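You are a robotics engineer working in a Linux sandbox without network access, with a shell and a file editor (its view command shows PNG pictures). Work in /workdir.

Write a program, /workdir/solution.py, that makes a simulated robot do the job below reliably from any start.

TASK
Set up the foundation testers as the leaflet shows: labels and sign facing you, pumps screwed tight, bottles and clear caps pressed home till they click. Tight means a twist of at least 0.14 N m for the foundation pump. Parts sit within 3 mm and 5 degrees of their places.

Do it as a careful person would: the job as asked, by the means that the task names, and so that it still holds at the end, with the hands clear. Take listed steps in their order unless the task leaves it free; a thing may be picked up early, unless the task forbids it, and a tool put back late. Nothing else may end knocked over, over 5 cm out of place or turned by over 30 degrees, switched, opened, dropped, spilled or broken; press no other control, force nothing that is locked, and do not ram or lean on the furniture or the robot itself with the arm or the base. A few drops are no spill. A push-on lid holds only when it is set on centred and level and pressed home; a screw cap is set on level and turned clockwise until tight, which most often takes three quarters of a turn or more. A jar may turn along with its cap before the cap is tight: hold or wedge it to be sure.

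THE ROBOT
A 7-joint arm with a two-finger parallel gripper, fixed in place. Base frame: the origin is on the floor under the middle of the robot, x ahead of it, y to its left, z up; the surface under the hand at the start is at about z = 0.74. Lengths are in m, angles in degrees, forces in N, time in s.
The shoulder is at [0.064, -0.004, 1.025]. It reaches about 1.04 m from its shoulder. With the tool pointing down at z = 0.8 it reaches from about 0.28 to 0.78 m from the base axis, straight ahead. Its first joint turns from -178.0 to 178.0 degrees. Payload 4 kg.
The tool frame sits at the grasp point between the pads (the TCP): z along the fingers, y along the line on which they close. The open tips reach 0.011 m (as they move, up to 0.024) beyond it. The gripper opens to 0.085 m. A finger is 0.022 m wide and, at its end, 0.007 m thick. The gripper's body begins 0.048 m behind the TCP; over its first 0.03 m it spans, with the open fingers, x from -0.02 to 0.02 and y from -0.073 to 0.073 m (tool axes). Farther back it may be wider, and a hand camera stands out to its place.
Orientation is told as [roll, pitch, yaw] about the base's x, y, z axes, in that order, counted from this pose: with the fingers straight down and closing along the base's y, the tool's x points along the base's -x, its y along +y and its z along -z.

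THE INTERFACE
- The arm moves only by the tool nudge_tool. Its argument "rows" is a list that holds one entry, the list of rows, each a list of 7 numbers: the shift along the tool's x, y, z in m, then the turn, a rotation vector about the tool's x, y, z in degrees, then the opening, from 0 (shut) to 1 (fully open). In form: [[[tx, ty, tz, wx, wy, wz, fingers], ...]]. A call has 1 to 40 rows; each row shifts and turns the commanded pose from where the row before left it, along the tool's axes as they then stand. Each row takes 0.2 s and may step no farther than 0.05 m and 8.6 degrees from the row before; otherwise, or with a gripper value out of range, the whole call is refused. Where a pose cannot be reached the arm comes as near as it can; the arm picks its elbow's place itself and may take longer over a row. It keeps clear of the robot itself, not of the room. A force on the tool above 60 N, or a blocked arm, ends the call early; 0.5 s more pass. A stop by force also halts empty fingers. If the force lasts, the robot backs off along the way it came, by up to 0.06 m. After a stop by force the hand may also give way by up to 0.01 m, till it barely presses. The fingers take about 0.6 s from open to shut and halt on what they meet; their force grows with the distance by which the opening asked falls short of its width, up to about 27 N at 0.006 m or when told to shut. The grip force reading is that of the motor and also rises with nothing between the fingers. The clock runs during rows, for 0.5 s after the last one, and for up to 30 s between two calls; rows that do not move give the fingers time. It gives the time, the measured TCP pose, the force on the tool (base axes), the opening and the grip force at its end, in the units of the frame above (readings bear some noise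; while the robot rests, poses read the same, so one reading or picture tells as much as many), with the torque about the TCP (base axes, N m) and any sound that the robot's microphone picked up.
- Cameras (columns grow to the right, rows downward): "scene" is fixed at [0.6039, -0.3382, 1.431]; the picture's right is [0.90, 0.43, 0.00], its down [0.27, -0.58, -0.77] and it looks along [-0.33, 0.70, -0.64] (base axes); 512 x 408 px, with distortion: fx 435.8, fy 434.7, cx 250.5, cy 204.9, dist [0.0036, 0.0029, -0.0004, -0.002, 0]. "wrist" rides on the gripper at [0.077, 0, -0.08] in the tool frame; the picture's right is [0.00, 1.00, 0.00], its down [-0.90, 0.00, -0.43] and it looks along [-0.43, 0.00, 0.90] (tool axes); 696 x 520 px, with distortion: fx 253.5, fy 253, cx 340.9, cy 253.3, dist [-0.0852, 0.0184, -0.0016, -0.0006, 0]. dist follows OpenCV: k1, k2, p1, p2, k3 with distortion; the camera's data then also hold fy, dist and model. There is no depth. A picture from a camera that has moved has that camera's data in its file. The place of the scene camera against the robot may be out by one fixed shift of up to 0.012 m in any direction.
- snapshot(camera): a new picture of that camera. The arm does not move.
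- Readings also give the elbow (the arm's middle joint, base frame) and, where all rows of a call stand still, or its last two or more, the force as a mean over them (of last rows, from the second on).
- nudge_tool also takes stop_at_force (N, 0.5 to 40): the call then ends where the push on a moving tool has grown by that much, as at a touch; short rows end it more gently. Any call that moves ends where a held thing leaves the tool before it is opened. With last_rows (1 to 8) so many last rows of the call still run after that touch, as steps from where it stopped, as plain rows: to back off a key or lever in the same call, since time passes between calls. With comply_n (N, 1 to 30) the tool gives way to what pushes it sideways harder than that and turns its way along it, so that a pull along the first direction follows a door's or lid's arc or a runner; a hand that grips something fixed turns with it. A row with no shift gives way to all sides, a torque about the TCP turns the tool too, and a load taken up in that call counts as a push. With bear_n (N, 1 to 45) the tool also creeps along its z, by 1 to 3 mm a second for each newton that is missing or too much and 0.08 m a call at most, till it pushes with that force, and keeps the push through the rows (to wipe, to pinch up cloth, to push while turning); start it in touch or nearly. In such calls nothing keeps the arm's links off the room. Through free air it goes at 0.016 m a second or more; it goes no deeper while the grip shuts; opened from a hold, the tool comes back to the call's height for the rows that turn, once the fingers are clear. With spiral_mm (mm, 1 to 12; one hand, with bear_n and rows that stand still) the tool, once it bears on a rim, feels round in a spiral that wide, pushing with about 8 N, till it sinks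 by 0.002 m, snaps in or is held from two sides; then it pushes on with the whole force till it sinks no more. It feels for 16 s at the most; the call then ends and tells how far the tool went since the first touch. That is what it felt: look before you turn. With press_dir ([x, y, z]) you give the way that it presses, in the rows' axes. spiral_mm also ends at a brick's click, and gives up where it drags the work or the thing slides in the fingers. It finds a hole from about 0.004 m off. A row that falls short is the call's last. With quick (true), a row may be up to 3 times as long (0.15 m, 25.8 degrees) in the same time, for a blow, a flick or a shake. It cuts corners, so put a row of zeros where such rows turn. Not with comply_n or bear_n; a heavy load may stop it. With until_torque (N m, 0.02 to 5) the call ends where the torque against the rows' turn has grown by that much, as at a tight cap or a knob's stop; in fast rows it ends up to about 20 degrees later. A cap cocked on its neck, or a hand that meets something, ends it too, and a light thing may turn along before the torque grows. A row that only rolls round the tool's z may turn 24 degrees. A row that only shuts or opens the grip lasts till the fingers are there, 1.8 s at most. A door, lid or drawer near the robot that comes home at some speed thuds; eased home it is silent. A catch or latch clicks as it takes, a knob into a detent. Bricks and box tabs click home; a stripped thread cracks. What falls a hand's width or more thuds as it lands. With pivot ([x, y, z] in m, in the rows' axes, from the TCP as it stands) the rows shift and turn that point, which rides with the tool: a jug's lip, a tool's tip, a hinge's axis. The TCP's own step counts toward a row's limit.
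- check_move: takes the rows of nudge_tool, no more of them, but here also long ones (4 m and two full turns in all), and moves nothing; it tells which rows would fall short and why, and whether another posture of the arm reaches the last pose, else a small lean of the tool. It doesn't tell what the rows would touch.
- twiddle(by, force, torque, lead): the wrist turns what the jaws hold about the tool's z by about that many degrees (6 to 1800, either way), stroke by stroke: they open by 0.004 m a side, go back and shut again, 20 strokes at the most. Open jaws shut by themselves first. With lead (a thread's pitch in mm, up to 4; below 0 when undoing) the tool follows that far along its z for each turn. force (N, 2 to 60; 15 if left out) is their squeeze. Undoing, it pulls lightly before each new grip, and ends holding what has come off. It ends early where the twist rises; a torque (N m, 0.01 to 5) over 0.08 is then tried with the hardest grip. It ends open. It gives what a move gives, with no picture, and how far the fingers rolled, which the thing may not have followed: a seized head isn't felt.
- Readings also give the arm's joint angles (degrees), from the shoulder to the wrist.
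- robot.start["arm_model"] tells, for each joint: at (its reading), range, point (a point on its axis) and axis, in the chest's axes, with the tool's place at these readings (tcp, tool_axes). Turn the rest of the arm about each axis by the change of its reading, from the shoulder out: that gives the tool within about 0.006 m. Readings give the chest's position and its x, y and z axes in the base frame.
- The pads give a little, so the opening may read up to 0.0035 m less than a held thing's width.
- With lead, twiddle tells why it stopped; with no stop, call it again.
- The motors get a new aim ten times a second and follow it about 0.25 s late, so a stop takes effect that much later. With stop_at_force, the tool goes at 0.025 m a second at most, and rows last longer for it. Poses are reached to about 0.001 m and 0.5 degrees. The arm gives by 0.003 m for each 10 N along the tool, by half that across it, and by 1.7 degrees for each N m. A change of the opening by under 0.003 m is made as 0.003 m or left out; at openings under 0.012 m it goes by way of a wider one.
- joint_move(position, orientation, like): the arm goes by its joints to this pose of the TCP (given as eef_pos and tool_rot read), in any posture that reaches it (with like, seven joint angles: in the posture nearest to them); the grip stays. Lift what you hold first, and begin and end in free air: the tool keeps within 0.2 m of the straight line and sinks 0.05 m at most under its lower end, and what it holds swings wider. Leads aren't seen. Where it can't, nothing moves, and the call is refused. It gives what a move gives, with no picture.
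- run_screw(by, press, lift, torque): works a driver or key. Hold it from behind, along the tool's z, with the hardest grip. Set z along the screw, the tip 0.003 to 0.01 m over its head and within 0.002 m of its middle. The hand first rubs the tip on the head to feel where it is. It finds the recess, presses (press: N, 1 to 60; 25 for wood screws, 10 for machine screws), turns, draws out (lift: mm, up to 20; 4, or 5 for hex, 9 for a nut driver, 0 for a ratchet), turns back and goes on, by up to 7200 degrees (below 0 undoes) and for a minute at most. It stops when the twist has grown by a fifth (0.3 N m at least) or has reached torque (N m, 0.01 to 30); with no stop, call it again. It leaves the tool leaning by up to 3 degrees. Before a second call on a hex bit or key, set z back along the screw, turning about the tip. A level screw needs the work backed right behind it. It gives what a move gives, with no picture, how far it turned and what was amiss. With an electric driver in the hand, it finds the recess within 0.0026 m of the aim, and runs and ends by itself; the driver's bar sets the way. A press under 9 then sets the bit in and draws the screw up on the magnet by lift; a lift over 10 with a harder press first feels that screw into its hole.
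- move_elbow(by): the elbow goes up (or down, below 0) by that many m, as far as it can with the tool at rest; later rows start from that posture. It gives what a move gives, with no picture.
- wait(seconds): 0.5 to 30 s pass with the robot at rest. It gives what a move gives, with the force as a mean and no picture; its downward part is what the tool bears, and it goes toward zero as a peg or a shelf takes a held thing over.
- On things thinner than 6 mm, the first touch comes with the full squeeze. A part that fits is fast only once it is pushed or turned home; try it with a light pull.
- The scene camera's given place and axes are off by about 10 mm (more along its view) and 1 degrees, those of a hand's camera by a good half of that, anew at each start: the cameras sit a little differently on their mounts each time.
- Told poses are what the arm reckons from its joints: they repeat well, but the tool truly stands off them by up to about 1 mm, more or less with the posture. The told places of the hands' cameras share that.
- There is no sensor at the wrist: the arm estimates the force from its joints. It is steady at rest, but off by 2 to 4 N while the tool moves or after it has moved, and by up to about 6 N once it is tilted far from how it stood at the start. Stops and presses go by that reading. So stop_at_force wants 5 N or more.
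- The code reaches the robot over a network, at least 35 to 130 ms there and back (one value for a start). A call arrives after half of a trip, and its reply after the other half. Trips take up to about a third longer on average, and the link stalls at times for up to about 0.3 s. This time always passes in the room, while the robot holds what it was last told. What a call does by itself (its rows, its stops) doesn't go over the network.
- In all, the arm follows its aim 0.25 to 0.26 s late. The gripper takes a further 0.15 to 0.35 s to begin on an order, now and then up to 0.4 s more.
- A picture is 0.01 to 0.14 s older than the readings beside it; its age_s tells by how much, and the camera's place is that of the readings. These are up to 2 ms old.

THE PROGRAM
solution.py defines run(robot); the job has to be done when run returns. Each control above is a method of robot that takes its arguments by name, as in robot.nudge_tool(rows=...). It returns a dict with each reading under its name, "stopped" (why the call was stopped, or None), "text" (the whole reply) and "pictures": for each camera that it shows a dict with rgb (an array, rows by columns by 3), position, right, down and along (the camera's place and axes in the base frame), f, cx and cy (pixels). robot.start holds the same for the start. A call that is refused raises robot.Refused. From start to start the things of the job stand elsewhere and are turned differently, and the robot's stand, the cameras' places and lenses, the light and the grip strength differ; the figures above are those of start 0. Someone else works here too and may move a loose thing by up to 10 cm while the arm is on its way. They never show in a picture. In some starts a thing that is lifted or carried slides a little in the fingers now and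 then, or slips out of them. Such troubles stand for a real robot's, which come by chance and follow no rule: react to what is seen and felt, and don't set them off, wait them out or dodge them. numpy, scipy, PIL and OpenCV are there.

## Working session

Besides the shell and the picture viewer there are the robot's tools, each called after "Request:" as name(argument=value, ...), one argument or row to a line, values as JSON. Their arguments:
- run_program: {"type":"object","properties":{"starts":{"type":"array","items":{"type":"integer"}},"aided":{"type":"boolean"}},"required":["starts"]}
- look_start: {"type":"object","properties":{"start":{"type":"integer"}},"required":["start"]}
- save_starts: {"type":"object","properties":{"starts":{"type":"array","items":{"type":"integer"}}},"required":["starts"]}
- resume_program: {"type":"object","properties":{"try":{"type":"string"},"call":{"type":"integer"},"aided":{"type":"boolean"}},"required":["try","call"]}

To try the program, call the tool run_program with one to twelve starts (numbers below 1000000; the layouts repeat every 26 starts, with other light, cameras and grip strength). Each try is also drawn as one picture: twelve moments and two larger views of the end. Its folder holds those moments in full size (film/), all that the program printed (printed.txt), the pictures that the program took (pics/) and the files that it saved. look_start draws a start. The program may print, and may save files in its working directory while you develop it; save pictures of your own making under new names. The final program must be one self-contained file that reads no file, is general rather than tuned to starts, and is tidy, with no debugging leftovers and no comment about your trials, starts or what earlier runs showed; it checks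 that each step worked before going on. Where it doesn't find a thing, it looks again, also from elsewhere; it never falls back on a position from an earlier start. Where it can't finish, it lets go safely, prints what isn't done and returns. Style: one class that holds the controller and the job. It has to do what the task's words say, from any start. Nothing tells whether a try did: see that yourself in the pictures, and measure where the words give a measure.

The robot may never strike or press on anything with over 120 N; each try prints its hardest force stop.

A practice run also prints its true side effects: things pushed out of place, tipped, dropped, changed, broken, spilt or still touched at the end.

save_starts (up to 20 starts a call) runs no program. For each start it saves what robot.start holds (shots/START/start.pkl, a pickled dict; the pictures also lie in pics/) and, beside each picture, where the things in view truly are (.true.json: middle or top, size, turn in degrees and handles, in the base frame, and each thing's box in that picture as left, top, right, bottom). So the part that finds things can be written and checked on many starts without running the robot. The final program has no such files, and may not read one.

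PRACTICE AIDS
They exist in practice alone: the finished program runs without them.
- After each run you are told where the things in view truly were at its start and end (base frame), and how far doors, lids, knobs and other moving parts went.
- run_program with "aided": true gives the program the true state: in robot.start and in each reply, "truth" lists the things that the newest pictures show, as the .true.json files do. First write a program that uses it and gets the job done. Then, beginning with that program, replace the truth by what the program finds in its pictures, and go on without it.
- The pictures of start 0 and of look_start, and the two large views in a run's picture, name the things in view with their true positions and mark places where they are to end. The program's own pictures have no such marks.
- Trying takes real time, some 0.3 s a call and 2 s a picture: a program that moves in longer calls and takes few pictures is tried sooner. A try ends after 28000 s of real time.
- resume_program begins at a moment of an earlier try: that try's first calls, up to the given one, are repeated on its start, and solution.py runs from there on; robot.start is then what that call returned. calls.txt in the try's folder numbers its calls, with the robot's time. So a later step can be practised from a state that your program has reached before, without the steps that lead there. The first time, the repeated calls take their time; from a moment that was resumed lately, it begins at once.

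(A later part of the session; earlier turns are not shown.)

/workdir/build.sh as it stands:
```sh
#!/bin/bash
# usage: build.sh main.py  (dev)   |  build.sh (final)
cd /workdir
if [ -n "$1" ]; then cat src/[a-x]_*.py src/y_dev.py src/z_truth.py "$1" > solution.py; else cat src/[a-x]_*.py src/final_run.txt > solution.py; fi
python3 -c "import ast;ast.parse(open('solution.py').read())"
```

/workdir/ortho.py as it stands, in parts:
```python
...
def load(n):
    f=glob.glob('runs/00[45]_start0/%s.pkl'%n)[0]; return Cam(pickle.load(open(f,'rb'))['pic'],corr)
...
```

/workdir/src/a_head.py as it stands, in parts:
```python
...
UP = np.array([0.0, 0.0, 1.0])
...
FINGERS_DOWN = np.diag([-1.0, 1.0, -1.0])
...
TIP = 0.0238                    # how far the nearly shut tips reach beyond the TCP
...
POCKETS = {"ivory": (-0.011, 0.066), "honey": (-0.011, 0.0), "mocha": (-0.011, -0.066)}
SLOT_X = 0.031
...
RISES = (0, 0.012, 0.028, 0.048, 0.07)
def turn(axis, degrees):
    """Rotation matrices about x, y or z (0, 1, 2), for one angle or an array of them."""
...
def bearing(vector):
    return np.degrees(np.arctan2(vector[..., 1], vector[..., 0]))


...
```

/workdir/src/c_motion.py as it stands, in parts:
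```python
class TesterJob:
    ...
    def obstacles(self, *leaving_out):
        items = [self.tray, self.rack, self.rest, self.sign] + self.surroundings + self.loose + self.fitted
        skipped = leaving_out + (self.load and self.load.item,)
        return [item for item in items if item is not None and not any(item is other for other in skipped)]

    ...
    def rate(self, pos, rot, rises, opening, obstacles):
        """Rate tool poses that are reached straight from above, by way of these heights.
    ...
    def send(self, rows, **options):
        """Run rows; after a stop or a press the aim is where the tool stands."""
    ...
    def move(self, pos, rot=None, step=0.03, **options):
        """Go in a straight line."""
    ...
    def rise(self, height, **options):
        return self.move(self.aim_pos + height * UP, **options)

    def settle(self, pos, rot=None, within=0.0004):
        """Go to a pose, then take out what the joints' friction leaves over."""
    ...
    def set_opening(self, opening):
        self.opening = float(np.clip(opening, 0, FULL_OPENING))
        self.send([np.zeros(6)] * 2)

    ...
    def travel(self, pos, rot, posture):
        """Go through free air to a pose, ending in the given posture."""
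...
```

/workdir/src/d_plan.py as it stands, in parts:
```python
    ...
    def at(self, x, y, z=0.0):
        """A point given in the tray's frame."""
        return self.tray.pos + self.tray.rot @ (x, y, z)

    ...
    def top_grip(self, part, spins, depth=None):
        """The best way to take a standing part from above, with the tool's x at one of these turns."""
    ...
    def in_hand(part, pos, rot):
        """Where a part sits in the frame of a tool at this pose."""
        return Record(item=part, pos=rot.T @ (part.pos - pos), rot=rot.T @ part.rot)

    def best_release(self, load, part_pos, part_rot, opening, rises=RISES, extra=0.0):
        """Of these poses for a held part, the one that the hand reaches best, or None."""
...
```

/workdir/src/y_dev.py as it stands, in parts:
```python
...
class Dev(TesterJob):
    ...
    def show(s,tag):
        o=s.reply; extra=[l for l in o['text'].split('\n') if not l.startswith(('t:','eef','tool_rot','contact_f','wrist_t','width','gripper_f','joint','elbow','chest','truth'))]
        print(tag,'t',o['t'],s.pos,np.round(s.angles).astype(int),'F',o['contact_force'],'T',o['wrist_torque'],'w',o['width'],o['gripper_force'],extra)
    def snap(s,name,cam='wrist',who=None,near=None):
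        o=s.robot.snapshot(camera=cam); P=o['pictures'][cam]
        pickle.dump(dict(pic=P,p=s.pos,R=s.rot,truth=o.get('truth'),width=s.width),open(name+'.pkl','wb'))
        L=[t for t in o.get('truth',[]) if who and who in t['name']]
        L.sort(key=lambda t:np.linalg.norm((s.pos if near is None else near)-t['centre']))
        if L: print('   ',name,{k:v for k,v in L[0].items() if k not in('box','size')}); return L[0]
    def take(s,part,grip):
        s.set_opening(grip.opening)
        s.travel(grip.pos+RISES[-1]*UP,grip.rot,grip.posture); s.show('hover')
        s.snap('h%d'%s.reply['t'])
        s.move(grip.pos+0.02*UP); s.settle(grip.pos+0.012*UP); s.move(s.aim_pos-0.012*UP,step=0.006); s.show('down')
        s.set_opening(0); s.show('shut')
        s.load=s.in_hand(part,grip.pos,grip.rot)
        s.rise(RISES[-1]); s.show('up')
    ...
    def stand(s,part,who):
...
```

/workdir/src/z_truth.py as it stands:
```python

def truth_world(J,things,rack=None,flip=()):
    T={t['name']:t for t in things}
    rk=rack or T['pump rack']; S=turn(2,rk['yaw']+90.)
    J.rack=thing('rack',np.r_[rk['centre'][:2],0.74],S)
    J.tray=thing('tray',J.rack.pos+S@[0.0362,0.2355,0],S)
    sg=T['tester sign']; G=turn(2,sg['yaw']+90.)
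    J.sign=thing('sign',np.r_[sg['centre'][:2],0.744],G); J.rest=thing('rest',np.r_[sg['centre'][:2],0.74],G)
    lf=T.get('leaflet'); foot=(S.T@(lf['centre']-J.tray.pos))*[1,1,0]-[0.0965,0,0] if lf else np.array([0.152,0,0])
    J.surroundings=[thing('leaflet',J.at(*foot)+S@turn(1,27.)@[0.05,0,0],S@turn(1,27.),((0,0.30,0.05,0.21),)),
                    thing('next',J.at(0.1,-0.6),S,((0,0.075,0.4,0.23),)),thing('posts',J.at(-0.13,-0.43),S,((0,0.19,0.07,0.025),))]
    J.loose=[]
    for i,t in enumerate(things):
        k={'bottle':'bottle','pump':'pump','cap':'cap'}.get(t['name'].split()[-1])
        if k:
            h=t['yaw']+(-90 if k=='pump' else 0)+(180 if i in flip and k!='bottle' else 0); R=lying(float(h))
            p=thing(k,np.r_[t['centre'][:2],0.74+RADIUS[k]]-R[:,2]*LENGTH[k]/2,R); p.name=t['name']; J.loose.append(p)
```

Request:
resume_program(
  try="015_start0",
  call=117,
  aided=true,
)

```text
start 0: the program ran to its end; ended at 407 s after 20 calls; force stops 0; side effects: none; picture: runs/016_start0/film.png
truly, at the start (base frame, m): tester sign middle [0.312, 0.602, 0.824], turned -45.0 degrees; square ivory bottle middle [0.203, 0.49, 0.758], turned -69.0 degrees; foundation pump middle [0.501, 0.054, 0.753], turned -84.0 degrees; clear pump cap middle [0.331, 0.258, 0.756], turned 110.0 degrees; square honey bottle middle [0.232, 0.346, 0.758], turned 57.0 degrees; foundation pump middle [0.367, 0.296, 0.753], turned 13.0 degrees; clear pump cap middle [0.108, 0.41, 0.756], turned -159.0 degrees; square mocha bottle middle [0.376, 0.172, 0.758], turned -132.0 degrees; foundation pump middle [0.605, 0.109, 0.753], turned -54.0 degrees; clear pump cap middle [0.545, 0.274, 0.756], turned -104.0 degrees; pump rack middle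 [0.552, 0.17, 0.771], turned -45.0 degrees; leaflet middle [0.586, 0.536, 0.873], turned -45.0 degrees; sign rest middle [0.311, 0.601, 0.753], turned -45.0 degrees; grooved post middle [0.646, -0.001, 0.834], turned -45.0 degrees
truly, at the end (base frame, m): tester sign middle [0.312, 0.602, 0.824], turned -45.0 degrees; square ivory bottle middle [0.203, 0.49, 0.758], turned -69.0 degrees; foundation pump middle [0.403, 0.354, 0.807], turned 120.0 degrees; clear pump cap middle [0.331, 0.258, 0.756], turned 110.0 degrees; square honey bottle middle [0.403, 0.354, 0.789], turned 135.0 degrees; foundation pump middle [0.367, 0.296, 0.753], turned 13.0 degrees; clear pump cap middle [0.108, 0.41, 0.756], turned -159.0 degrees; square mocha bottle middle [0.376, 0.172, 0.758], turned -132.0 degrees; foundation pump middle [0.605, 0.109, 0.753], turned -54.0 degrees; clear pump cap middle [0.545, 0.274, 0.756], turned -104.0 degrees; pump rack middle [0.551, 0.169, 0.771], turned -45.0 degrees; leaflet middle [0.586, 0.536, 0.873], turned -45.0 degrees; sign rest middle [0.311, 0.601, 0.753], turned -45.0 degrees; grooved post middle [0.646, -0.001, 0.834], turned -45.0 degrees
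_z': [0.762, 0.852]}
twiddle 0.26 t 267.2 [0.403  0.3541 0.8446] [ 46  37   0  94   0  49 -40] F [0.3, -0.4, 0.5] T [0.23, 0.0, -0.02] w 0.0388 0.1 ['mean force: [0.22, -0.35, 0.61]', 'fingers rolled: 1.0', 'strokes: 2', 'stopped: the twist at the wrist rose to the torque asked for']
[0.2, 0.3, -174.1]
    tw26 {'name': 'foundation pump', 'centre': [0.403, 0.354, 0.807], 'yaw': 120.0, 'tilt': 0, 'foot_top_z': [0.762, 0.852]}
twiddle 0.30 t 280.2 [0.403  0.3539 0.8447] [ 50  37   6  94  -5  49 -59] F [0.4, 0.4, 1.1] T [0.0, 0.07, 0.12] w 0.0396 0.0 ['mean force: [0.37, 0.55, 1.02]', 'fingers rolled: 21.0', 'strokes: 2', 'stopped: the twist at the wrist rose to the torque asked for']
[0.0, 0.2, 163.1]
    tw30 {'name': 'foundation pump', 'centre': [0.403, 0.354, 0.807], 'yaw': 120.0, 'tilt': 0, 'foot_top_z': [0.762, 0.852]}
twiddle 0.40 t 317.7 [0.4025 0.3539 0.8459] [ 52  37   9  94  -8  50 -68] F [-0.4, 0.4, 0.4] T [0.28, -0.11, 0.0] w 0.038 0.0 ['mean force: [-0.35, 0.41, 0.39]', 'fingers rolled: 152.0', 'strokes: 5', 'stopped: the twist at the wrist rose to the torque asked for']
[-0.1, 0.0, 151.4]
    tw40 {'name': 'foundation pump', 'centre': [0.403, 0.354, 0.807], 'yaw': 120.0, 'tilt': 0, 'foot_top_z': [0.762, 0.852]}
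twiddle 0.50 t 348.7 [0.4025 0.3539 0.8462] [ 46  37   0  94  -1  49 -42] F [0.3, 1.1, -0.6] T [0.07, -0.06, 0.17] w 0.0392 0.0 ['mean force: [0.39, 1.14, -0.67]', 'fingers rolled: 136.0', 'strokes: 4', 'stopped: it turns too hard, or the strokes slip, at about 0.45 N m']
[-0.2, 0.0, -177.0]
    tw50 {'name': 'foundation pump', 'centre': [0.403, 0.354, 0.807], 'yaw': 120.0, 'tilt': 0, 'foot_top_z': [0.762, 0.852]}
twiddle 0.70 t 378.8 [0.4029 0.3539 0.8463] [ 46  37   2  94  -2  49 -46] F [-0.3, -0.2, 0.8] T [0.16, -0.09, 0.08] w 0.0392 0.1 ['mean force: [-0.28, -0.22, 0.51]', 'fingers rolled: 167.0', 'strokes: 4', 'stopped: it turns too hard, or the strokes slip, at about 0.46 N m']
[-0.4, -0.3, 177.8]
    tw70 {'name': 'foundation pump', 'centre': [0.403, 0.354, 0.807], 'yaw': 120.0, 'tilt': 0, 'foot_top_z': [0.762, 0.852]}
twiddle 1.00 t 406.9 [0.4025 0.3537 0.8466] [ 47  37   3  94  -3  49 -39] F [-1.5, 0.6, 0.1] T [0.17, -0.21, 0.15] w 0.0392 0.0 ['mean force: [-1.46, 0.61, 0.2]', 'fingers rolled: 160.0', 'strokes: 4', 'stopped: it turns too hard, or the strokes slip, at about 0.45 N m']
[-0.5, -0.4, -176.3]
    tw100 {'name': 'foundation pump', 'centre': [0.403, 0.354, 0.807], 'yaw': 120.0, 'tilt': 0, 'foot_top_z': [0.762, 0.852]}
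```

```bash
cd /workdir; cut -c1-400 runs/016_start0/printed.txt | sed -e 's/ F \[.*\] T / T /' -e "s/'mean force[^']*', //"
```

```text
twiddle 0.10 t 219.2 [0.4026 0.3542 0.8444] [ 45  37  -2  94   2  49 -33] T [0.37, 0.18, 0.04] w 0.0392 0.0 ['fingers rolled: 161.0', 'strokes: 4', 'stopped: the twist at the wrist rose to the torque asked for']
[0.5, 0.4, -164.7]
    tw10 {'name': 'foundation pump', 'centre': [0.403, 0.354, 0.807], 'yaw': 135.0, 'tilt': 0, 'foot_top_z': [0.763, 0.852]}
twiddle 0.14 t 231.3 [0.4027 0.3543 0.8445] [ 45  37  -1  94   2  49 -36] T [0.3, -0.17, 0.07] w 0.0388 0.0 ['fingers rolled: 2.0', 'strokes: 2', 'stopped: the twist at the wrist rose to the torque asked for']
[0.4, 0.4, -168.3]
    tw14 {'name': 'foundation pump', 'centre': [0.403, 0.354, 0.807], 'yaw': 127.0, 'tilt': 0, 'foot_top_z': [0.762, 0.852]}
twiddle 0.18 t 243.1 [0.4033 0.3542 0.8444] [ 46  37  -1  94   1  49 -37] T [0.16, 0.2, 0.14] w 0.0388 0.1 ['fingers rolled: 2.0', 'strokes: 2', 'stopped: the twist at the wrist rose to the torque asked for']
[0.4, 0.5, -170.1]
    tw18 {'name': 'foundation pump', 'centre': [0.403, 0.354, 0.807], 'yaw': 120.0, 'tilt': 0, 'foot_top_z': [0.762, 0.852]}
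twiddle 0.22 t 255.1 [0.4034 0.3542 0.8445] [ 46  37   0  94   1  49 -38] T [0.03, 0.16, -0.02] w 0.0388 0.1 ['fingers rolled: 2.0', 'strokes: 2', 'stopped: the twist at the wrist rose to the torque asked for']
[0.2, 0.4, -171.9]
    tw22 {'name': 'foundation pump', 'centre': [0.403, 0.354, 0.807], 'yaw': 120.0, 'tilt': 0, 'foot_top_z': [0.762, 0.852]}
twiddle 0.26 t 267.2 [0.403  0.3541 0.8446] [ 46  37   0  94   0  49 -40] T [0.23, 0.0, -0.02] w 0.0388 0.1 ['fingers rolled: 1.0', 'strokes: 2', 'stopped: the twist at the wrist rose to the torque asked for']
[0.2, 0.3, -174.1]
    tw26 {'name': 'foundation pump', 'centre': [0.403, 0.354, 0.807], 'yaw': 120.0, 'tilt': 0, 'foot_top_z': [0.762, 0.852]}
twiddle 0.30 t 280.2 [0.403  0.3539 0.8447] [ 50  37   6  94  -5  49 -59] T [0.0, 0.07, 0.12] w 0.0396 0.0 ['fingers rolled: 21.0', 'strokes: 2', 'stopped: the twist at the wrist rose to the torque asked for']
[0.0, 0.2, 163.1]
    tw30 {'name': 'foundation pump', 'centre': [0.403, 0.354, 0.807], 'yaw': 120.0, 'tilt': 0, 'foot_top_z': [0.762, 0.852]}
twiddle 0.40 t 317.7 [0.4025 0.3539 0.8459] [ 52  37   9  94  -8  50 -68] T [0.28, -0.11, 0.0] w 0.038 0.0 ['fingers rolled: 152.0', 'strokes: 5', 'stopped: the twist at the wrist rose to the torque asked for']
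[-0.1, 0.0, 151.4]
    tw40 {'name': 'foundation pump', 'centre': [0.403, 0.354, 0.807], 'yaw': 120.0, 'tilt': 0, 'foot_top_z': [0.762, 0.852]}
twiddle 0.50 t 348.7 [0.4025 0.3539 0.8462] [ 46  37   0  94  -1  49 -42] T [0.07, -0.06, 0.17] w 0.0392 0.0 ['fingers rolled: 136.0', 'strokes: 4', 'stopped: it turns too hard, or the strokes slip, at about 0.45 N m']
[-0.2, 0.0, -177.0]
    tw50 {'name': 'foundation pump', 'centre': [0.403, 0.354, 0.807], 'yaw': 120.0, 'tilt': 0, 'foot_top_z': [0.762, 0.852]}
twiddle 0.70 t 378.8 [0.4029 0.3539 0.8463] [ 46  37   2  94  -2  49 -46] T [0.16, -0.09, 0.08] w 0.0392 0.1 ['fingers rolled: 167.0', 'strokes: 4', 'stopped: it turns too hard, or the strokes slip, at about 0.46 N m']
[-0.4, -0.3, 177.8]
    tw70 {'name': 'foundation pump', 'centre': [0.403, 0.354, 0.807], 'yaw': 120.0, 'tilt': 0, 'foot_top_z': [0.762, 0.852]}
twiddle 1.00 t 406.9 [0.4025 0.3537 0.8466] [ 47  37   3  94  -3  49 -39] T [0.17, -0.21, 0.15] w 0.0392 0.0 ['fingers rolled: 160.0', 'strokes: 4', 'stopped: it turns too hard, or the strokes slip, at about 0.45 N m']
[-0.5, -0.4, -176.3]
    tw100 {'name': 'foundation pump', 'centre': [0.403, 0.354, 0.807], 'yaw': 120.0, 'tilt': 0, 'foot_top_z': [0.762, 0.852]}
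```

```bash
cd /workdir
tail -2 runs/016_start0/calls.txt; cat > x4.py <<'EOF'
import json
def run(robot):
    J=Dev(robot); T=json.load(open('/workdir/shots/0/pics/000_scene.true.json'))['things']; truth_world(J,T)
    b=[p for p in J.loose if 'honey' in p.name][0]; pm=[p for p in J.loose if p.kind=='pump'][0]
    J.loose=[p for p in J.loose if p is not b and p is not pm]; b.pos=J.at(*POCKETS['honey'],0.008); b.rot=J.tray.rot; pm.pos=b.pos+0.014*UP; pm.rot=b.rot; J.fitted+=[b,pm]
    J.set_opening(0.046); J.rise(0.08)
    part=[p for p in J.loose if p.kind=='cap'][0]
    t=J.stand(part,'clear')
    yaw=bearing(J.tray.rot[:,0])
    g=J.top_grip(part,yaw+np.array([90,-90.,0,45,-45]))[0]; print(g.cost)
    J.take(part,g); J.snap('cheld2',who='clear')
    if t['tilt']>90: return
    P=b.pos+(0.0665)*UP
    rel=J.best_release(J.load,np.tile(P,(12,1)),turn(2,yaw+np.arange(12)*30.),0.045); print(rel.cost)
    J.travel(rel.pos+rel.hover*UP,rel.rot,rel.posture); J.show('over'); J.snap('over',who='clear')
    J.settle(rel.pos+0.042*UP); J.show('near'); J.snap('near',who='clear')
    J.move(J.aim_pos-0.045*UP,step=0.003,stop_at_force=6); J.show('touch'); print('   dz',(J.pos-rel.pos)*1000); J.snap('touch',who='clear')
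    for f in (5,8,11,14,17,20,25,30):
        J.send([np.zeros(6)]*5,bear_n=f); J.show('bear%d'%f); print('   dz',(J.pos-rel.pos)*1000); J.snap('bear%d'%f,who='clear')
        if 'heard' in J.reply['text']: break
    J.set_opening(0.05); J.rise(0.08); J.snap('end',who='clear')
EOF
./build.sh x4.py
```

```text
136 406.9 s twiddle
137 406.9 s snapshot
```

Request:
resume_program(
  try="016_start0",
  call=126,
  aided=true,
)

```text
start 0: the program ran to its end; ended at 311 s after 37 calls; force stops 0; side effects: pump cap0 is still touched; picture: runs/017_start0/film.png
truly, at the start (base frame, m): tester sign middle [0.312, 0.602, 0.824], turned -45.0 degrees; square ivory bottle middle [0.203, 0.49, 0.758], turned -69.0 degrees; foundation pump middle [0.501, 0.054, 0.753], turned -84.0 degrees; clear pump cap middle [0.331, 0.258, 0.756], turned 110.0 degrees; square honey bottle middle [0.232, 0.346, 0.758], turned 57.0 degrees; foundation pump middle [0.367, 0.296, 0.753], turned 13.0 degrees; clear pump cap middle [0.108, 0.41, 0.756], turned -159.0 degrees; square mocha bottle middle [0.376, 0.172, 0.758], turned -132.0 degrees; foundation pump middle [0.605, 0.109, 0.753], turned -54.0 degrees; clear pump cap middle [0.545, 0.274, 0.756], turned -104.0 degrees; pump rack middle [0.552, 0.17, 0.771], turned -45.0 degrees; leaflet middle [0.586, 0.536, 0.873], turned -45.0 degrees; sign rest middle [0.311, 0.601, 0.753], turned -45.0 degrees; grooved post middle [0.646, -0.001, 0.834], turned -45.0 degrees
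truly, at the end (base frame, m): tester sign middle [0.312, 0.602, 0.824], turned -45.0 degrees; square ivory bottle middle [0.203, 0.49, 0.758], turned -69.0 degrees; foundation pump middle [0.403, 0.354, 0.807], turned 120.0 degrees; clear pump cap middle [0.591, 0.208, 0.893], turned -104.0 degrees; square honey bottle middle [0.403, 0.354, 0.789], turned 135.0 degrees; foundation pump middle [0.367, 0.296, 0.753], turned 13.0 degrees; clear pump cap middle [0.108, 0.41, 0.756], turned -159.0 degrees; square mocha bottle middle [0.376, 0.172, 0.758], turned -132.0 degrees; foundation pump middle [0.605, 0.109, 0.753], turned -54.0 degrees; clear pump cap middle [0.545, 0.274, 0.756], turned -104.0 degrees; pump rack middle [0.551, 0.169, 0.771], turned -45.0 degrees; grooved post middle [0.646, -0.001, 0.834], turned -45.0 degrees; grooved post middle [0.589, -0.057, 0.834], turned -45.0 degrees; bulb and post rack middle [0.643, -0.054, 0.755], turned -45.0 degrees; leaflet middle [0.586, 0.536, 0.873], turned -45.0 degrees
64   45   21   93   -6   72 -119] 285.2
      jm like [ 46  40  20  95 -27  70 -97] [0.3529 0.2818 0.8541] got [ 45  40  19  94 -26  70 -98] 287.1
      jm like [ 22  40  10  97 -46  60 -76] [0.4562 0.2814 0.8581] got [ 22  40  10  97 -46  60 -76] 288.9
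      jm like [ -2  40   0 100 -65  50 -55] [0.588  0.1982 0.8871] got [ -2  40   0 100 -64  50 -55] 290.7
over t 290.7 [0.5882 0.1974 0.8877] [ -2  40   0 100 -64  50 -55] F [0.8, 0.7, -0.9] T [0.11, 0.35, 0.05] w 0.0324 27.4 []
    o290 {'name': 'clear pump cap', 'centre': [0.591, 0.207, 0.871], 'yaw': -104.0, 'tilt': 180, 'foot_top_z': [0.851, 0.892]}
near t 294.9 [0.5882 0.1974 0.8473] [ -3  44  -2 101 -68  46 -49] F [-0.2, 1.3, -1.4] T [0.11, 0.01, 0.16] w 0.0324 26.3 []
touch t 297.0 [0.5882 0.1979 0.8389] [ -3  45  -2 102 -69  46 -47] F [0.1, 0.7, 0.0] T [0.01, -0.01, 0.26] w 0.0324 27.1 ["stopped in row 8: the force on the tool changed by as much as was asked; the commanded pose now lies on the row's line, as far along as the tool got"]
   dz [ 0.1839 -0.262  -0.2073]
    t297 {'name': 'clear pump cap', 'centre': [0.591, 0.207, 0.823], 'yaw': -104.0, 'tilt': 180, 'foot_top_z': [0.802, 0.843]}
open t 298.4 [0.5883 0.198  0.8389] [ -3  45  -2 101 -69  46 -48] F [0.4, 1.0, -0.7] T [0.0, -0.02, 0.25] w 0.0504 0.1 ['mean force: [0.44, 1.0, -0.62]']
away t 299.4 [0.5875 0.1974 0.8864] [ -2  40   0 100 -64  49 -55] F [1.8, 1.7, -1.6] T [0.2, 0.08, 0.25] w 0.0504 0.0 []
    a299 {'name': 'clear pump cap', 'centre': [0.591, 0.207, 0.822], 'yaw': -104.0, 'tilt': 180, 'foot_top_z': [0.802, 0.843]}
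expected [0.5909 0.2089 0.8225] 75.0
0.32742122429369663
      jm like [ 10  41   0  85 -32  59 -61] [0.5544 0.2302 0.8837] got [ 10  41   0  85 -32  59 -60] 303.3
      jm like [ 21  41   0  70   0  68 -66] [0.5909 0.2089 0.9138] got [ 22  42   2  70  -1  69 -65] 305.6
hover t 305.6 [0.5909 0.2094 0.9138] [ 22  42   2  70  -1  69 -65] F [-0.4, 0.3, -0.1] T [0.13, -0.15, -0.1] w 0.0532 0.0 []
down t 308.5 [0.5914 0.209  0.8442] [ 22  46   2  76  -2  59 -65] F [0.1, 0.7, 1.3] T [-0.11, -0.04, -0.01] w 0.0532 0.0 []
shut t 310.1 [0.5913 0.2089 0.8441] [ 22  46   2  76  -2  59 -65] F [0.2, 0.6, 1.2] T [-0.09, -0.04, -0.01] w 0.0324 26.1 ['mean force: [0.25, 0.67, 1.26]']
up t 311.2 [0.5909 0.2089 0.9142] [ 22  41   1  70   0  68 -66] F [-0.8, -0.4, -0.7] T [0.15, -0.27, 0.01] w 0.0324 26.5 []
    cheld2 {'name': 'clear pump cap', 'centre': [0.591, 0.208, 0.893], 'yaw': -104.0, 'tilt': 180, 'foot_top_z': [0.872, 0.913]}
```

```bash
cd /workdir; cat > pp.sh <<'EOF'
#!/bin/bash
d=$(ls -d runs/* | tail -1); [ -n "$1" ] && d=$(ls -d runs/$1*|head -1)
grep -v "jm like" $d/printed.txt | sed -e 's/ T \[[^]]*\]//' -e "s/'mean force: /'mf/" -e 's/the force on the tool changed.*got//' -e "s/'name': //" -e "s/foot_top_z/z/" | cut -c1-${2:-200}
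EOF
chmod +x pp.sh; ./pp.sh
```

```text
right 4.47058514261929 45.0 0.038
hover t 277.8 [0.3251 0.2733 0.8366] [  81   50   21   93   16   72 -142] F [-0.6, -0.1, 2.7] w 0.038 0.1 []
down t 280.8 [0.3253 0.2735 0.7671] [  80   58   20   92   15   65 -145] F [-0.5, 0.6, 3.0] w 0.038 0.3 []
shut t 282.1 [0.3252 0.2734 0.767 ] [  80   58   20   92   15   65 -145] F [-0.5, 0.6, 3.1] w 0.0324 27.3 ['mf[-0.59, 0.66, 3.18]']
up t 283.2 [0.3251 0.2737 0.8377] [  81   50   22   93   16   72 -142] F [-1.0, -0.4, 0.3] w 0.0324 26.9 []
    held283 {'clear pump cap', 'centre': [0.331, 0.258, 0.827], 'yaw': 18.0, 'tilt': 90, 'z': [0.81, 0.843]}
0.5665829828191784 [0.5909 0.2089 0.802 ]
over t 290.7 [0.5882 0.1974 0.8877] [ -2  40   0 100 -64  50 -55] F [0.8, 0.7, -0.9] w 0.0324 27.4 []
    o290 {'clear pump cap', 'centre': [0.591, 0.207, 0.871], 'yaw': -104.0, 'tilt': 180, 'z': [0.851, 0.892]}
near t 294.9 [0.5882 0.1974 0.8473] [ -3  44  -2 101 -68  46 -49] F [-0.2, 1.3, -1.4] w 0.0324 26.3 []
touch t 297.0 [0.5882 0.1979 0.8389] [ -3  45  -2 102 -69  46 -47] F [0.1, 0.7, 0.0] w 0.0324 27.1 ["stopped in row 8: "]
   dz [ 0.1839 -0.262  -0.2073]
    t297 {'clear pump cap', 'centre': [0.591, 0.207, 0.823], 'yaw': -104.0, 'tilt': 180, 'z': [0.802, 0.843]}
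open t 298.4 [0.5883 0.198  0.8389] [ -3  45  -2 101 -69  46 -48] F [0.4, 1.0, -0.7] w 0.0504 0.1 ['mf[0.44, 1.0, -0.62]']
away t 299.4 [0.5875 0.1974 0.8864] [ -2  40   0 100 -64  49 -55] F [1.8, 1.7, -1.6] w 0.0504 0.0 []
    a299 {'clear pump cap', 'centre': [0.591, 0.207, 0.822], 'yaw': -104.0, 'tilt': 180, 'z': [0.802, 0.843]}
expected [0.5909 0.2089 0.8225] 75.0
0.32742122429369663
hover t 305.6 [0.5909 0.2094 0.9138] [ 22  42   2  70  -1  69 -65] F [-0.4, 0.3, -0.1] w 0.0532 0.0 []
down t 308.5 [0.5914 0.209  0.8442] [ 22  46   2  76  -2  59 -65] F [0.1, 0.7, 1.3] w 0.0532 0.0 []
shut t 310.1 [0.5913 0.2089 0.8441] [ 22  46   2  76  -2  59 -65] F [0.2, 0.6, 1.2] w 0.0324 26.1 ['mf[0.25, 0.67, 1.26]']
up t 311.2 [0.5909 0.2089 0.9142] [ 22  41   1  70   0  68 -66] F [-0.8, -0.4, -0.7] w 0.0324 26.5 []
    cheld2 {'clear pump cap', 'centre': [0.591, 0.208, 0.893], 'yaw': -104.0, 'tilt': 180, 'z': [0.872, 0.913]}
```

```bash
cd /workdir; sed -i "s/    t=J.stand(part,'clear')/    c=middle(part); part.rot=lying(bearing(-part.rot[:,2])); part.pos=c-part.rot[:,2]*0.0205\n    t=J.stand(part,'clear')/" x4.py; ./build.sh x4.py
```

```text
(no output)
```

Request:
resume_program(
  try="016_start0",
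  call=126,
  aided=true,
)

```text
start 0: the program ran to its end; ended at 335 s after 62 calls; force stops 0; side effects: none; picture: runs/018_start0/film.png
truly, at the start (base frame, m): tester sign middle [0.312, 0.602, 0.824], turned -45.0 degrees; square ivory bottle middle [0.203, 0.49, 0.758], turned -69.0 degrees; foundation pump middle [0.501, 0.054, 0.753], turned -84.0 degrees; clear pump cap middle [0.331, 0.258, 0.756], turned 110.0 degrees; square honey bottle middle [0.232, 0.346, 0.758], turned 57.0 degrees; foundation pump middle [0.367, 0.296, 0.753], turned 13.0 degrees; clear pump cap middle [0.108, 0.41, 0.756], turned -159.0 degrees; square mocha bottle middle [0.376, 0.172, 0.758], turned -132.0 degrees; foundation pump middle [0.605, 0.109, 0.753], turned -54.0 degrees; clear pump cap middle [0.545, 0.274, 0.756], turned -104.0 degrees; pump rack middle [0.552, 0.17, 0.771], turned -45.0 degrees; leaflet middle [0.586, 0.536, 0.873], turned -45.0 degrees; sign rest middle [0.311, 0.601, 0.753], turned -45.0 degrees; grooved post middle [0.646, -0.001, 0.834], turned -45.0 degrees
truly, at the end (base frame, m): tester sign middle [0.312, 0.602, 0.824], turned -45.0 degrees; square ivory bottle middle [0.203, 0.49, 0.758], turned -69.0 degrees; foundation pump middle [0.403, 0.354, 0.807], turned 120.0 degrees; clear pump cap middle [0.403, 0.354, 0.837], turned 104.0 degrees; square honey bottle middle [0.403, 0.354, 0.789], turned 135.0 degrees; foundation pump middle [0.367, 0.296, 0.753], turned 13.0 degrees; clear pump cap middle [0.108, 0.41, 0.756], turned -159.0 degrees; square mocha bottle middle [0.376, 0.172, 0.758], turned -132.0 degrees; foundation pump middle [0.605, 0.109, 0.753], turned -54.0 degrees; clear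 pump cap middle [0.545, 0.274, 0.756], turned -104.0 degrees; leaflet middle [0.586, 0.536, 0.873], turned -45.0 degrees; pump rack middle [0.551, 0.169, 0.771], turned -45.0 degrees; sign rest middle [0.311, 0.601, 0.753], turned -45.0 degrees; grooved post middle [0.646, -0.001, 0.834], turned -45.0 degrees
55, 0.877], 'yaw': 104.0, 'tilt': 0, 'foot_top_z': [0.857, 0.898]}
touch t 322.1 [0.4031 0.3544 0.8756] [45 35 -1 91  0 54 14] F [-0.2, -0.2, 1.6] T [0.37, -0.05, 0.03] w 0.0312 27.0 ["stopped in row 11: the force on the tool changed by as much as was asked; the commanded pose now lies on the row's line, as far along as the tool got"]
   dz [-0.1954  0.0573 19.3   ]
    touch {'name': 'clear pump cap', 'centre': [0.404, 0.354, 0.855], 'yaw': 104.0, 'tilt': 0, 'foot_top_z': [0.834, 0.875]}
bear5 t 323.7 [0.4031 0.3544 0.8755] [45 35 -1 91  0 54 14] F [-0.6, -0.7, 4.9] T [0.31, 0.0, 0.03] w 0.0312 26.2 ['mean force: [-0.55, -0.55, 4.41]']
   dz [-0.1954  0.0573 19.2   ]
    bear5 {'name': 'clear pump cap', 'centre': [0.404, 0.354, 0.854], 'yaw': 104.0, 'tilt': 0, 'foot_top_z': [0.834, 0.875]}
bear8 t 325.3 [0.4029 0.354  0.8714] [45 35 -1 92  0 53 14] F [-2.6, -1.1, -0.4] T [0.28, -0.05, 0.01] w 0.0312 26.4 ['mean force: [-1.2, -1.04, 5.96]']
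   dz [-0.3954 -0.3427 15.1   ]
    bear8 {'name': 'clear pump cap', 'centre': [0.404, 0.354, 0.85], 'yaw': 104.0, 'tilt': 0, 'foot_top_z': [0.83, 0.871]}
bear11 t 326.9 [0.4031 0.354  0.8591] [45 36 -1 92  1 52 14] F [-2.8, -2.8, 5.3] T [0.11, 0.08, -0.09] w 0.0312 26.7 ['mean force: [-2.95, -2.03, 2.87]']
   dz [-0.1954 -0.3427  2.8   ]
    bear11 {'name': 'clear pump cap', 'centre': [0.404, 0.354, 0.838], 'yaw': 104.0, 'tilt': 0, 'foot_top_z': [0.817, 0.859]}
bear14 t 328.5 [0.4031 0.3541 0.8589] [45 36 -1 92  1 52 14] F [-4.7, -4.8, 14.7] T [0.05, 0.16, -0.08] w 0.0312 26.9 ['mean force: [-4.34, -4.45, 12.84]']
   dz [-0.1954 -0.2427  2.6   ]
    bear14 {'name': 'clear pump cap', 'centre': [0.404, 0.354, 0.838], 'yaw': 104.0, 'tilt': 0, 'foot_top_z': [0.817, 0.858]}
bear17 t 330.1 [0.4031 0.3541 0.8589] [45 36 -1 92  1 52 14] F [-5.6, -5.7, 18.3] T [0.02, 0.16, -0.08] w 0.0312 26.7 ['mean force: [-5.16, -5.3, 16.61]']
   dz [-0.1954 -0.2427  2.6   ]
    bear17 {'name': 'clear pump cap', 'centre': [0.404, 0.354, 0.838], 'yaw': 104.0, 'tilt': 0, 'foot_top_z': [0.817, 0.858]}
bear20 t 331.8 [0.4022 0.3538 0.8581] [45 36 -1 93  1 51 14] F [-6.4, -6.2, 18.1] T [0.09, 0.07, 0.03] w 0.0312 26.2 ['mean force: [-6.01, -6.06, 18.98]', 'heard: snap']
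   dz [-1.0954 -0.5427  1.8   ]
    bear20 {'name': 'clear pump cap', 'centre': [0.403, 0.354, 0.837], 'yaw': 104.0, 'tilt': 0, 'foot_top_z': [0.816, 0.857]}
    end {'name': 'clear pump cap', 'centre': [0.403, 0.354, 0.837], 'yaw': 104.0, 'tilt': 0, 'foot_top_z': [0.816, 0.857]}
```

```bash
cd /workdir; ./pp.sh | tail -38
```

```text
    t300 {'clear pump cap', 'centre': [0.514, 0.131, 0.823], 'yaw': 89.0, 'tilt': 0, 'z': [0.802, 0.843]}
open t 301.9 [0.5136 0.1428 0.8398] [38 55  0 76 34 82 36] F [-0.3, 0.3, 3.8] w 0.0504 0.1 ['mf[-0.32, 0.38, 3.88]']
away t 302.9 [0.5125 0.1413 0.8881] [38 50 -1 76 34 87 39] F [-0.3, 0.3, 1.4] w 0.0504 0.0 []
    a302 {'clear pump cap', 'centre': [0.514, 0.131, 0.822], 'yaw': 89.0, 'tilt': 0, 'z': [0.802, 0.843]}
expected [0.5131 0.1311 0.8225] -90.00000000000001
0.25193660922498573
hover t 307.4 [0.5123 0.1311 0.9137] [14 29 -2 93  1 58 28] F [-0.3, -0.3, 0.6] w 0.0532 0.1 []
down t 310.3 [0.513  0.1311 0.8433] [14 35 -2 98  1 47 28] F [0.5, 0.9, 1.4] w 0.0532 0.0 []
shut t 312.1 [0.5132 0.1311 0.8437] [14 35 -2 98  1 47 28] F [-0.7, 0.1, 0.7] w 0.0312 27.1 ['mf[-0.32, 0.36, 0.82]']
up t 313.3 [0.5126 0.1308 0.9138] [14 29 -2 93  1 58 28] F [0.6, 0.6, -0.4] w 0.0312 26.2 []
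    cheld2 {'clear pump cap', 'centre': [0.513, 0.131, 0.893], 'yaw': 89.0, 'tilt': 0, 'z': [0.872, 0.913]}
0.2781009206449418
over t 315.4 [0.4033 0.3545 0.9262] [44 31 -3 87  1 62 13] F [0.5, 1.0, 0.8] w 0.0312 26.9 []
    over {'clear pump cap', 'centre': [0.404, 0.355, 0.905], 'yaw': 104.0, 'tilt': 0, 'z': [0.885, 0.926]}
near t 319.4 [0.4038 0.3547 0.8983] [45 33 -1 90  0 57 14] F [0.6, -0.6, -0.8] w 0.0312 26.9 []
    near {'clear pump cap', 'centre': [0.405, 0.355, 0.877], 'yaw': 104.0, 'tilt': 0, 'z': [0.857, 0.898]}
touch t 322.1 [0.4031 0.3544 0.8756] [45 35 -1 91  0 54 14] F [-0.2, -0.2, 1.6] w 0.0312 27.0 ["stopped in row 11: "]
   dz [-0.1954  0.0573 19.3   ]
    touch {'clear pump cap', 'centre': [0.404, 0.354, 0.855], 'yaw': 104.0, 'tilt': 0, 'z': [0.834, 0.875]}
bear5 t 323.7 [0.4031 0.3544 0.8755] [45 35 -1 91  0 54 14] F [-0.6, -0.7, 4.9] w 0.0312 26.2 ['mf[-0.55, -0.55, 4.41]']
   dz [-0.1954  0.0573 19.2   ]
    bear5 {'clear pump cap', 'centre': [0.404, 0.354, 0.854], 'yaw': 104.0, 'tilt': 0, 'z': [0.834, 0.875]}
bear8 t 325.3 [0.4029 0.354  0.8714] [45 35 -1 92  0 53 14] F [-2.6, -1.1, -0.4] w 0.0312 26.4 ['mf[-1.2, -1.04, 5.96]']
   dz [-0.3954 -0.3427 15.1   ]
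    bear8 {'clear pump cap', 'centre': [0.404, 0.354, 0.85], 'yaw': 104.0, 'tilt': 0, 'z': [0.83, 0.871]}
bear11 t 326.9 [0.4031 0.354  0.8591] [45 36 -1 92  1 52 14] F [-2.8, -2.8, 5.3] w 0.0312 26.7 ['mf[-2.95, -2.03, 2.87]']
   dz [-0.1954 -0.3427  2.8   ]
    bear11 {'clear pump cap', 'centre': [0.404, 0.354, 0.838], 'yaw': 104.0, 'tilt': 0, 'z': [0.817, 0.859]}
bear14 t 328.5 [0.4031 0.3541 0.8589] [45 36 -1 92  1 52 14] F [-4.7, -4.8, 14.7] w 0.0312 26.9 ['mf[-4.34, -4.45, 12.84]']
   dz [-0.1954 -0.2427  2.6   ]
    bear14 {'clear pump cap', 'centre': [0.404, 0.354, 0.838], 'yaw': 104.0, 'tilt': 0, 'z': [0.817, 0.858]}
bear17 t 330.1 [0.4031 0.3541 0.8589] [45 36 -1 92  1 52 14] F [-5.6, -5.7, 18.3] w 0.0312 26.7 ['mf[-5.16, -5.3, 16.61]']
   dz [-0.1954 -0.2427  2.6   ]
    bear17 {'clear pump cap', 'centre': [0.404, 0.354, 0.838], 'yaw': 104.0, 'tilt': 0, 'z': [0.817, 0.858]}
bear20 t 331.8 [0.4022 0.3538 0.8581] [45 36 -1 93  1 51 14] F [-6.4, -6.2, 18.1] w 0.0312 26.2 ['mf[-6.01, -6.06, 18.98]', 'heard: snap']
   dz [-1.0954 -0.5427  1.8   ]
    bear20 {'clear pump cap', 'centre': [0.403, 0.354, 0.837], 'yaw': 104.0, 'tilt': 0, 'z': [0.816, 0.857]}
    end {'clear pump cap', 'centre': [0.403, 0.354, 0.837], 'yaw': 104.0, 'tilt': 0, 'z': [0.816, 0.857]}
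```

```bash
cd /workdir
cat > x5.py <<'EOF'
import json
def run(robot):
    J=Dev(robot); T=json.load(open('/workdir/shots/0/pics/000_scene.true.json'))['things']; truth_world(J,T)
    yaw=bearing(J.tray.rot[:,0]); sg=J.sign
    rot=turn(2,bearing(sg.rot[:,0])+np.array([90,-90.]))@turn(2,180)@FINGERS_DOWN
    pos=np.tile(sg.pos+(0.16-0.030+TIP)*UP,(2,1))
    cost,post=J.rate(pos,rot,RISES[:4],0.02,J.obstacles()); print(cost); i=cost.argmin()
    J.set_opening(0.02); J.travel(pos[i]+0.048*UP,rot[i],post[i]); J.snap('s_hover',who='tester'); J.settle(pos[i]); J.set_opening(0); J.show('shut'); J.snap('s_shut',who='tester')
    J.load=J.in_hand(sg,pos[i],rot[i]); J.rise(0.05,step=0.01); J.show('up'); J.snap('s_up',who='tester')
    P=J.at(SLOT_X,0,0.03)
    rel=J.best_release(J.load,P[None],J.tray.rot[None],0.02); print(rel.cost)
    J.travel(rel.pos+rel.hover*UP,rel.rot,rel.posture); J.show('over'); J.snap('s_over',who='tester'); J.snap('s_overs','scene')
    for dx,dy in ((0,0),(1,0),(2,0),(3,0),(-1,0),(-2,0),(-3,0),(0,1),(0,2),(0,3),(0,-1),(0,-2),(0,-3),(0,0)):
        p=rel.pos+J.tray.rot@[dx*1e-3,dy*1e-3,0]
        J.settle(p+0.005*UP)
        J.move(J.aim_pos-0.03*UP,step=0.002,stop_at_force=5); J.send([np.zeros(6)]*3)
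        t=[t for t in robot.snapshot(camera='wrist')['truth'] if 'tester' in t['name']][0]
        print(dx,dy,'d',J.tray.rot.T@(J.pos-rel.pos)*1000,J.force,J.tray.rot.T@(t['centre']-J.tray.pos),t['yaw'],t['tilt'],t['foot_top_z'])
        J.move(p+0.005*UP,step=0.01)
    J.move(J.aim_pos-0.04*UP,step=0.002,stop_at_force=5); J.show('in'); J.snap('s_in',who='tester')
    J.set_opening(0.02); J.rise(0.06); J.snap('s_end',who='tester')
EOF
./build.sh x5.py
```

```text
(no output)
```

Request:
resume_program(
  try="010_start0",
  call=55,
  aided=true,
)

```text
start 0: the program ran to its end; ended at 188 s after 118 calls; force stops 0; side effects: none; picture: runs/019_start0/film.png
truly, at the start (base frame, m): tester sign middle [0.312, 0.602, 0.824], turned -45.0 degrees; square ivory bottle middle [0.203, 0.49, 0.758], turned -69.0 degrees; foundation pump middle [0.501, 0.054, 0.753], turned -84.0 degrees; clear pump cap middle [0.331, 0.258, 0.756], turned 110.0 degrees; square honey bottle middle [0.232, 0.346, 0.758], turned 57.0 degrees; foundation pump middle [0.367, 0.296, 0.753], turned 13.0 degrees; clear pump cap middle [0.108, 0.41, 0.756], turned -159.0 degrees; square mocha bottle middle [0.376, 0.172, 0.758], turned -132.0 degrees; foundation pump middle [0.605, 0.109, 0.753], turned -54.0 degrees; clear pump cap middle [0.545, 0.274, 0.756], turned -104.0 degrees; pump rack middle [0.552, 0.17, 0.771], turned -45.0 degrees; leaflet middle [0.586, 0.536, 0.873], turned -45.0 degrees; sign rest middle [0.311, 0.601, 0.753], turned -45.0 degrees; grooved post middle [0.646, -0.001, 0.834], turned -45.0 degrees
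truly, at the end (base frame, m): tester sign middle [0.435, 0.385, 0.83], turned -45.0 degrees; square ivory bottle middle [0.203, 0.49, 0.758], turned -69.0 degrees; foundation pump middle [0.501, 0.054, 0.753], turned -84.0 degrees; clear pump cap middle [0.331, 0.258, 0.756], turned 110.0 degrees; square honey bottle middle [0.403, 0.354, 0.789], turned 135.0 degrees; foundation pump middle [0.367, 0.296, 0.753], turned 13.0 degrees; clear pump cap middle [0.108, 0.41, 0.756], turned -159.0 degrees; square mocha bottle middle [0.376, 0.172, 0.758], turned -132.0 degrees; foundation pump middle [0.605, 0.109, 0.753], turned -54.0 degrees; clear pump cap middle [0.545, 0.274, 0.756], turned -104.0 degrees; leaflet middle [0.586, 0.536, 0.873], turned -45.0 degrees; pump rack middle [0.552, 0.17, 0.771], turned -45.0 degrees; sign rest middle [0.312, 0.602, 0.753], turned -45.0 degrees
.744, 0.904]}
up t 75.8 [0.3119 0.602  0.9483] [  67   54    1   40    0   87 -112] F [1.0, -1.0, -0.8] T [0.23, 0.21, 0.18] w 0.0028 22.1 []
    s_up {'name': 'tester sign', 'centre': [0.313, 0.602, 0.874], 'yaw': -45.0, 'tilt': 0, 'foot_top_z': [0.794, 0.954]}
0.07746070153047012
      jm like [ 46  33   0  71   0  76 -91] [0.433  0.384  0.9938] got [ 46  33   1  71   0  76 -90] 78.2
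over t 78.2 [0.4328 0.384  0.994 ] [ 46  33   1  71   0  76 -90] F [0.6, 1.0, -1.3] T [0.15, 0.0, 0.01] w 0.0028 21.4 []
    s_over {'name': 'tester sign', 'centre': [0.433, 0.384, 0.92], 'yaw': -45.0, 'tilt': 0, 'foot_top_z': [0.84, 1.0]}
0 0 d [ -0.0249  -0.3163 -19.8   ] [0.1 0.4 0.9] [ 0.0303 -0.0007  0.09  ] -45.0 0 [0.75, 0.91]
1 0 d [  0.6823  -0.3163 -19.6   ] [ 0.3 -0.3  0.5] [ 0.0317 -0.0007  0.09  ] -45.0 1 [0.75, 0.91]
2 0 d [ 2.3793 -0.4577  0.    ] [-0.1  0.4  1. ] [ 0.0331 -0.0007  0.11  ] -45.0 0 [0.77, 0.93]
3 0 d [3.44   0.1787 0.2   ] [-0.7  1.3  1. ] [ 0.0345 -0.0007  0.11  ] -45.0 0 [0.77, 0.93]
-1 0 d [ -1.2976   0.2494 -19.8   ] [-1.1  0.7  0.5] [ 0.0296 -0.      0.09  ] -45.0 0 [0.75, 0.91]
-2 0 d [ -1.5805   0.2494 -19.9   ] [0.6 0.6 1.3] [ 0.0296 -0.      0.09  ] -45.0 0 [0.75, 0.91]
-3 0 d [ -2.8533  -0.3163 -19.7   ] [1.9 0.7 1.1] [ 0.0289 -0.0007  0.09  ] -45.0 1 [0.75, 0.91]
0 1 d [  0.258    0.3908 -19.8   ] [-0.2  0.2  0.5] [ 0.031 -0.     0.09 ] -45.0 0 [0.75, 0.91]
0 2 d [-0.0249  1.5222 -2.1   ] [ 1.6 -0.3 -0.1] [0.0303 0.0007 0.108 ] -45.0 0 [0.767, 0.928]
0 3 d [ 0.6823  3.5021 -0.2   ] [ 1.5 -0.6 -0.2] [0.0317 0.0035 0.11  ] -45.0 0 [0.769, 0.93]
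0 -1 d [  0.1166  -1.3062 -19.2   ] [-0.4  1.4  1.4] [ 0.031  -0.0014  0.09  ] -45.0 0 [0.75, 0.911]
0 -2 d [ -0.3784  -1.6598 -19.3   ] [-1.5  2.7  2.2] [ 0.031  -0.0014  0.091 ] -45.0 0 [0.75, 0.911]
0 -3 d [-0.0249 -2.8619 -0.1   ] [0.4 0.1 1.1] [ 0.031  -0.0029  0.11  ] -45.0 0 [0.77, 0.93]
0 0 d [ -0.4491  -0.1749 -19.4   ] [ 1.   0.5 -0.1] [ 0.031 -0.     0.09 ] -45.0 0 [0.75, 0.911]
in t 185.5 [0.433  0.3842 0.9214] [ 47  36   3  79  -2  65 -89] F [-0.6, -0.1, 0.5] T [-0.14, -0.04, -0.01] w 0.0028 21.9 ["stopped in row 6: the force on the tool changed by as much as was asked; the commanded pose now lies on the row's line, as far along as the tool got"]
    s_in {'name': 'tester sign', 'centre': [0.433, 0.384, 0.847], 'yaw': -45.0, 'tilt': 0, 'foot_top_z': [0.767, 0.928]}
    s_end {'name': 'tester sign', 'centre': [0.435, 0.385, 0.83], 'yaw': -45.0, 'tilt': 3, 'foot_top_z': [0.75, 0.91]}
```

```bash
cd /workdir; ./pp.sh | tail -38
```

```text
[0.9052 0.6398]
    s_hover {'tester sign', 'centre': [0.312, 0.602, 0.824], 'yaw': -45.0, 'tilt': 1, 'z': [0.744, 0.904]}
shut t 74.0 [0.3118 0.6022 0.8979] [  67   55    0   46    0   79 -112] F [-0.5, -0.7, 0.7] w 0.0028 21.9 ['mf[0.1, -0.45, 0.38]']
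    s_shut {'tester sign', 'centre': [0.312, 0.602, 0.824], 'yaw': -45.0, 'tilt': 0, 'z': [0.744, 0.904]}
up t 75.8 [0.3119 0.602  0.9483] [  67   54    1   40    0   87 -112] F [1.0, -1.0, -0.8] w 0.0028 22.1 []
    s_up {'tester sign', 'centre': [0.313, 0.602, 0.874], 'yaw': -45.0, 'tilt': 0, 'z': [0.794, 0.954]}
0.07746070153047012
over t 78.2 [0.4328 0.384  0.994 ] [ 46  33   1  71   0  76 -90] F [0.6, 1.0, -1.3] w 0.0028 21.4 []
    s_over {'tester sign', 'centre': [0.433, 0.384, 0.92], 'yaw': -45.0, 'tilt': 0, 'z': [0.84, 1.0]}
0 0 d [ -0.0249  -0.3163 -19.8   ] [0.1 0.4 0.9] [ 0.0303 -0.0007  0.09  ] -45.0 0 [0.75, 0.91]
1 0 d [  0.6823  -0.3163 -19.6   ] [ 0.3 -0.3  0.5] [ 0.0317 -0.0007  0.09  ] -45.0 1 [0.75, 0.91]
2 0 d [ 2.3793 -0.4577  0.    ] [-0.1  0.4  1. ] [ 0.0331 -0.0007  0.11  ] -45.0 0 [0.77, 0.93]
3 0 d [3.44   0.1787 0.2   ] [-0.7  1.3  1. ] [ 0.0345 -0.0007  0.11  ] -45.0 0 [0.77, 0.93]
-1 0 d [ -1.2976   0.2494 -19.8   ] [-1.1  0.7  0.5] [ 0.0296 -0.      0.09  ] -45.0 0 [0.75, 0.91]
-2 0 d [ -1.5805   0.2494 -19.9   ] [0.6 0.6 1.3] [ 0.0296 -0.      0.09  ] -45.0 0 [0.75, 0.91]
-3 0 d [ -2.8533  -0.3163 -19.7   ] [1.9 0.7 1.1] [ 0.0289 -0.0007  0.09  ] -45.0 1 [0.75, 0.91]
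0 1 d [  0.258    0.3908 -19.8   ] [-0.2  0.2  0.5] [ 0.031 -0.     0.09 ] -45.0 0 [0.75, 0.91]
0 2 d [-0.0249  1.5222 -2.1   ] [ 1.6 -0.3 -0.1] [0.0303 0.0007 0.108 ] -45.0 0 [0.767, 0.928]
0 3 d [ 0.6823  3.5021 -0.2   ] [ 1.5 -0.6 -0.2] [0.0317 0.0035 0.11  ] -45.0 0 [0.769, 0.93]
0 -1 d [  0.1166  -1.3062 -19.2   ] [-0.4  1.4  1.4] [ 0.031  -0.0014  0.09  ] -45.0 0 [0.75, 0.911]
0 -2 d [ -0.3784  -1.6598 -19.3   ] [-1.5  2.7  2.2] [ 0.031  -0.0014  0.091 ] -45.0 0 [0.75, 0.911]
0 -3 d [-0.0249 -2.8619 -0.1   ] [0.4 0.1 1.1] [ 0.031  -0.0029  0.11  ] -45.0 0 [0.77, 0.93]
0 0 d [ -0.4491  -0.1749 -19.4   ] [ 1.   0.5 -0.1] [ 0.031 -0.     0.09 ] -45.0 0 [0.75, 0.911]
in t 185.5 [0.433  0.3842 0.9214] [ 47  36   3  79  -2  65 -89] F [-0.6, -0.1, 0.5] w 0.0028 21.9 ["stopped in row 6: "]
    s_in {'tester sign', 'centre': [0.433, 0.384, 0.847], 'yaw': -45.0, 'tilt': 0, 'z': [0.767, 0.928]}
    s_end {'tester sign', 'centre': [0.435, 0.385, 0.83], 'yaw': -45.0, 'tilt': 3, 'z': [0.75, 0.91]}
```

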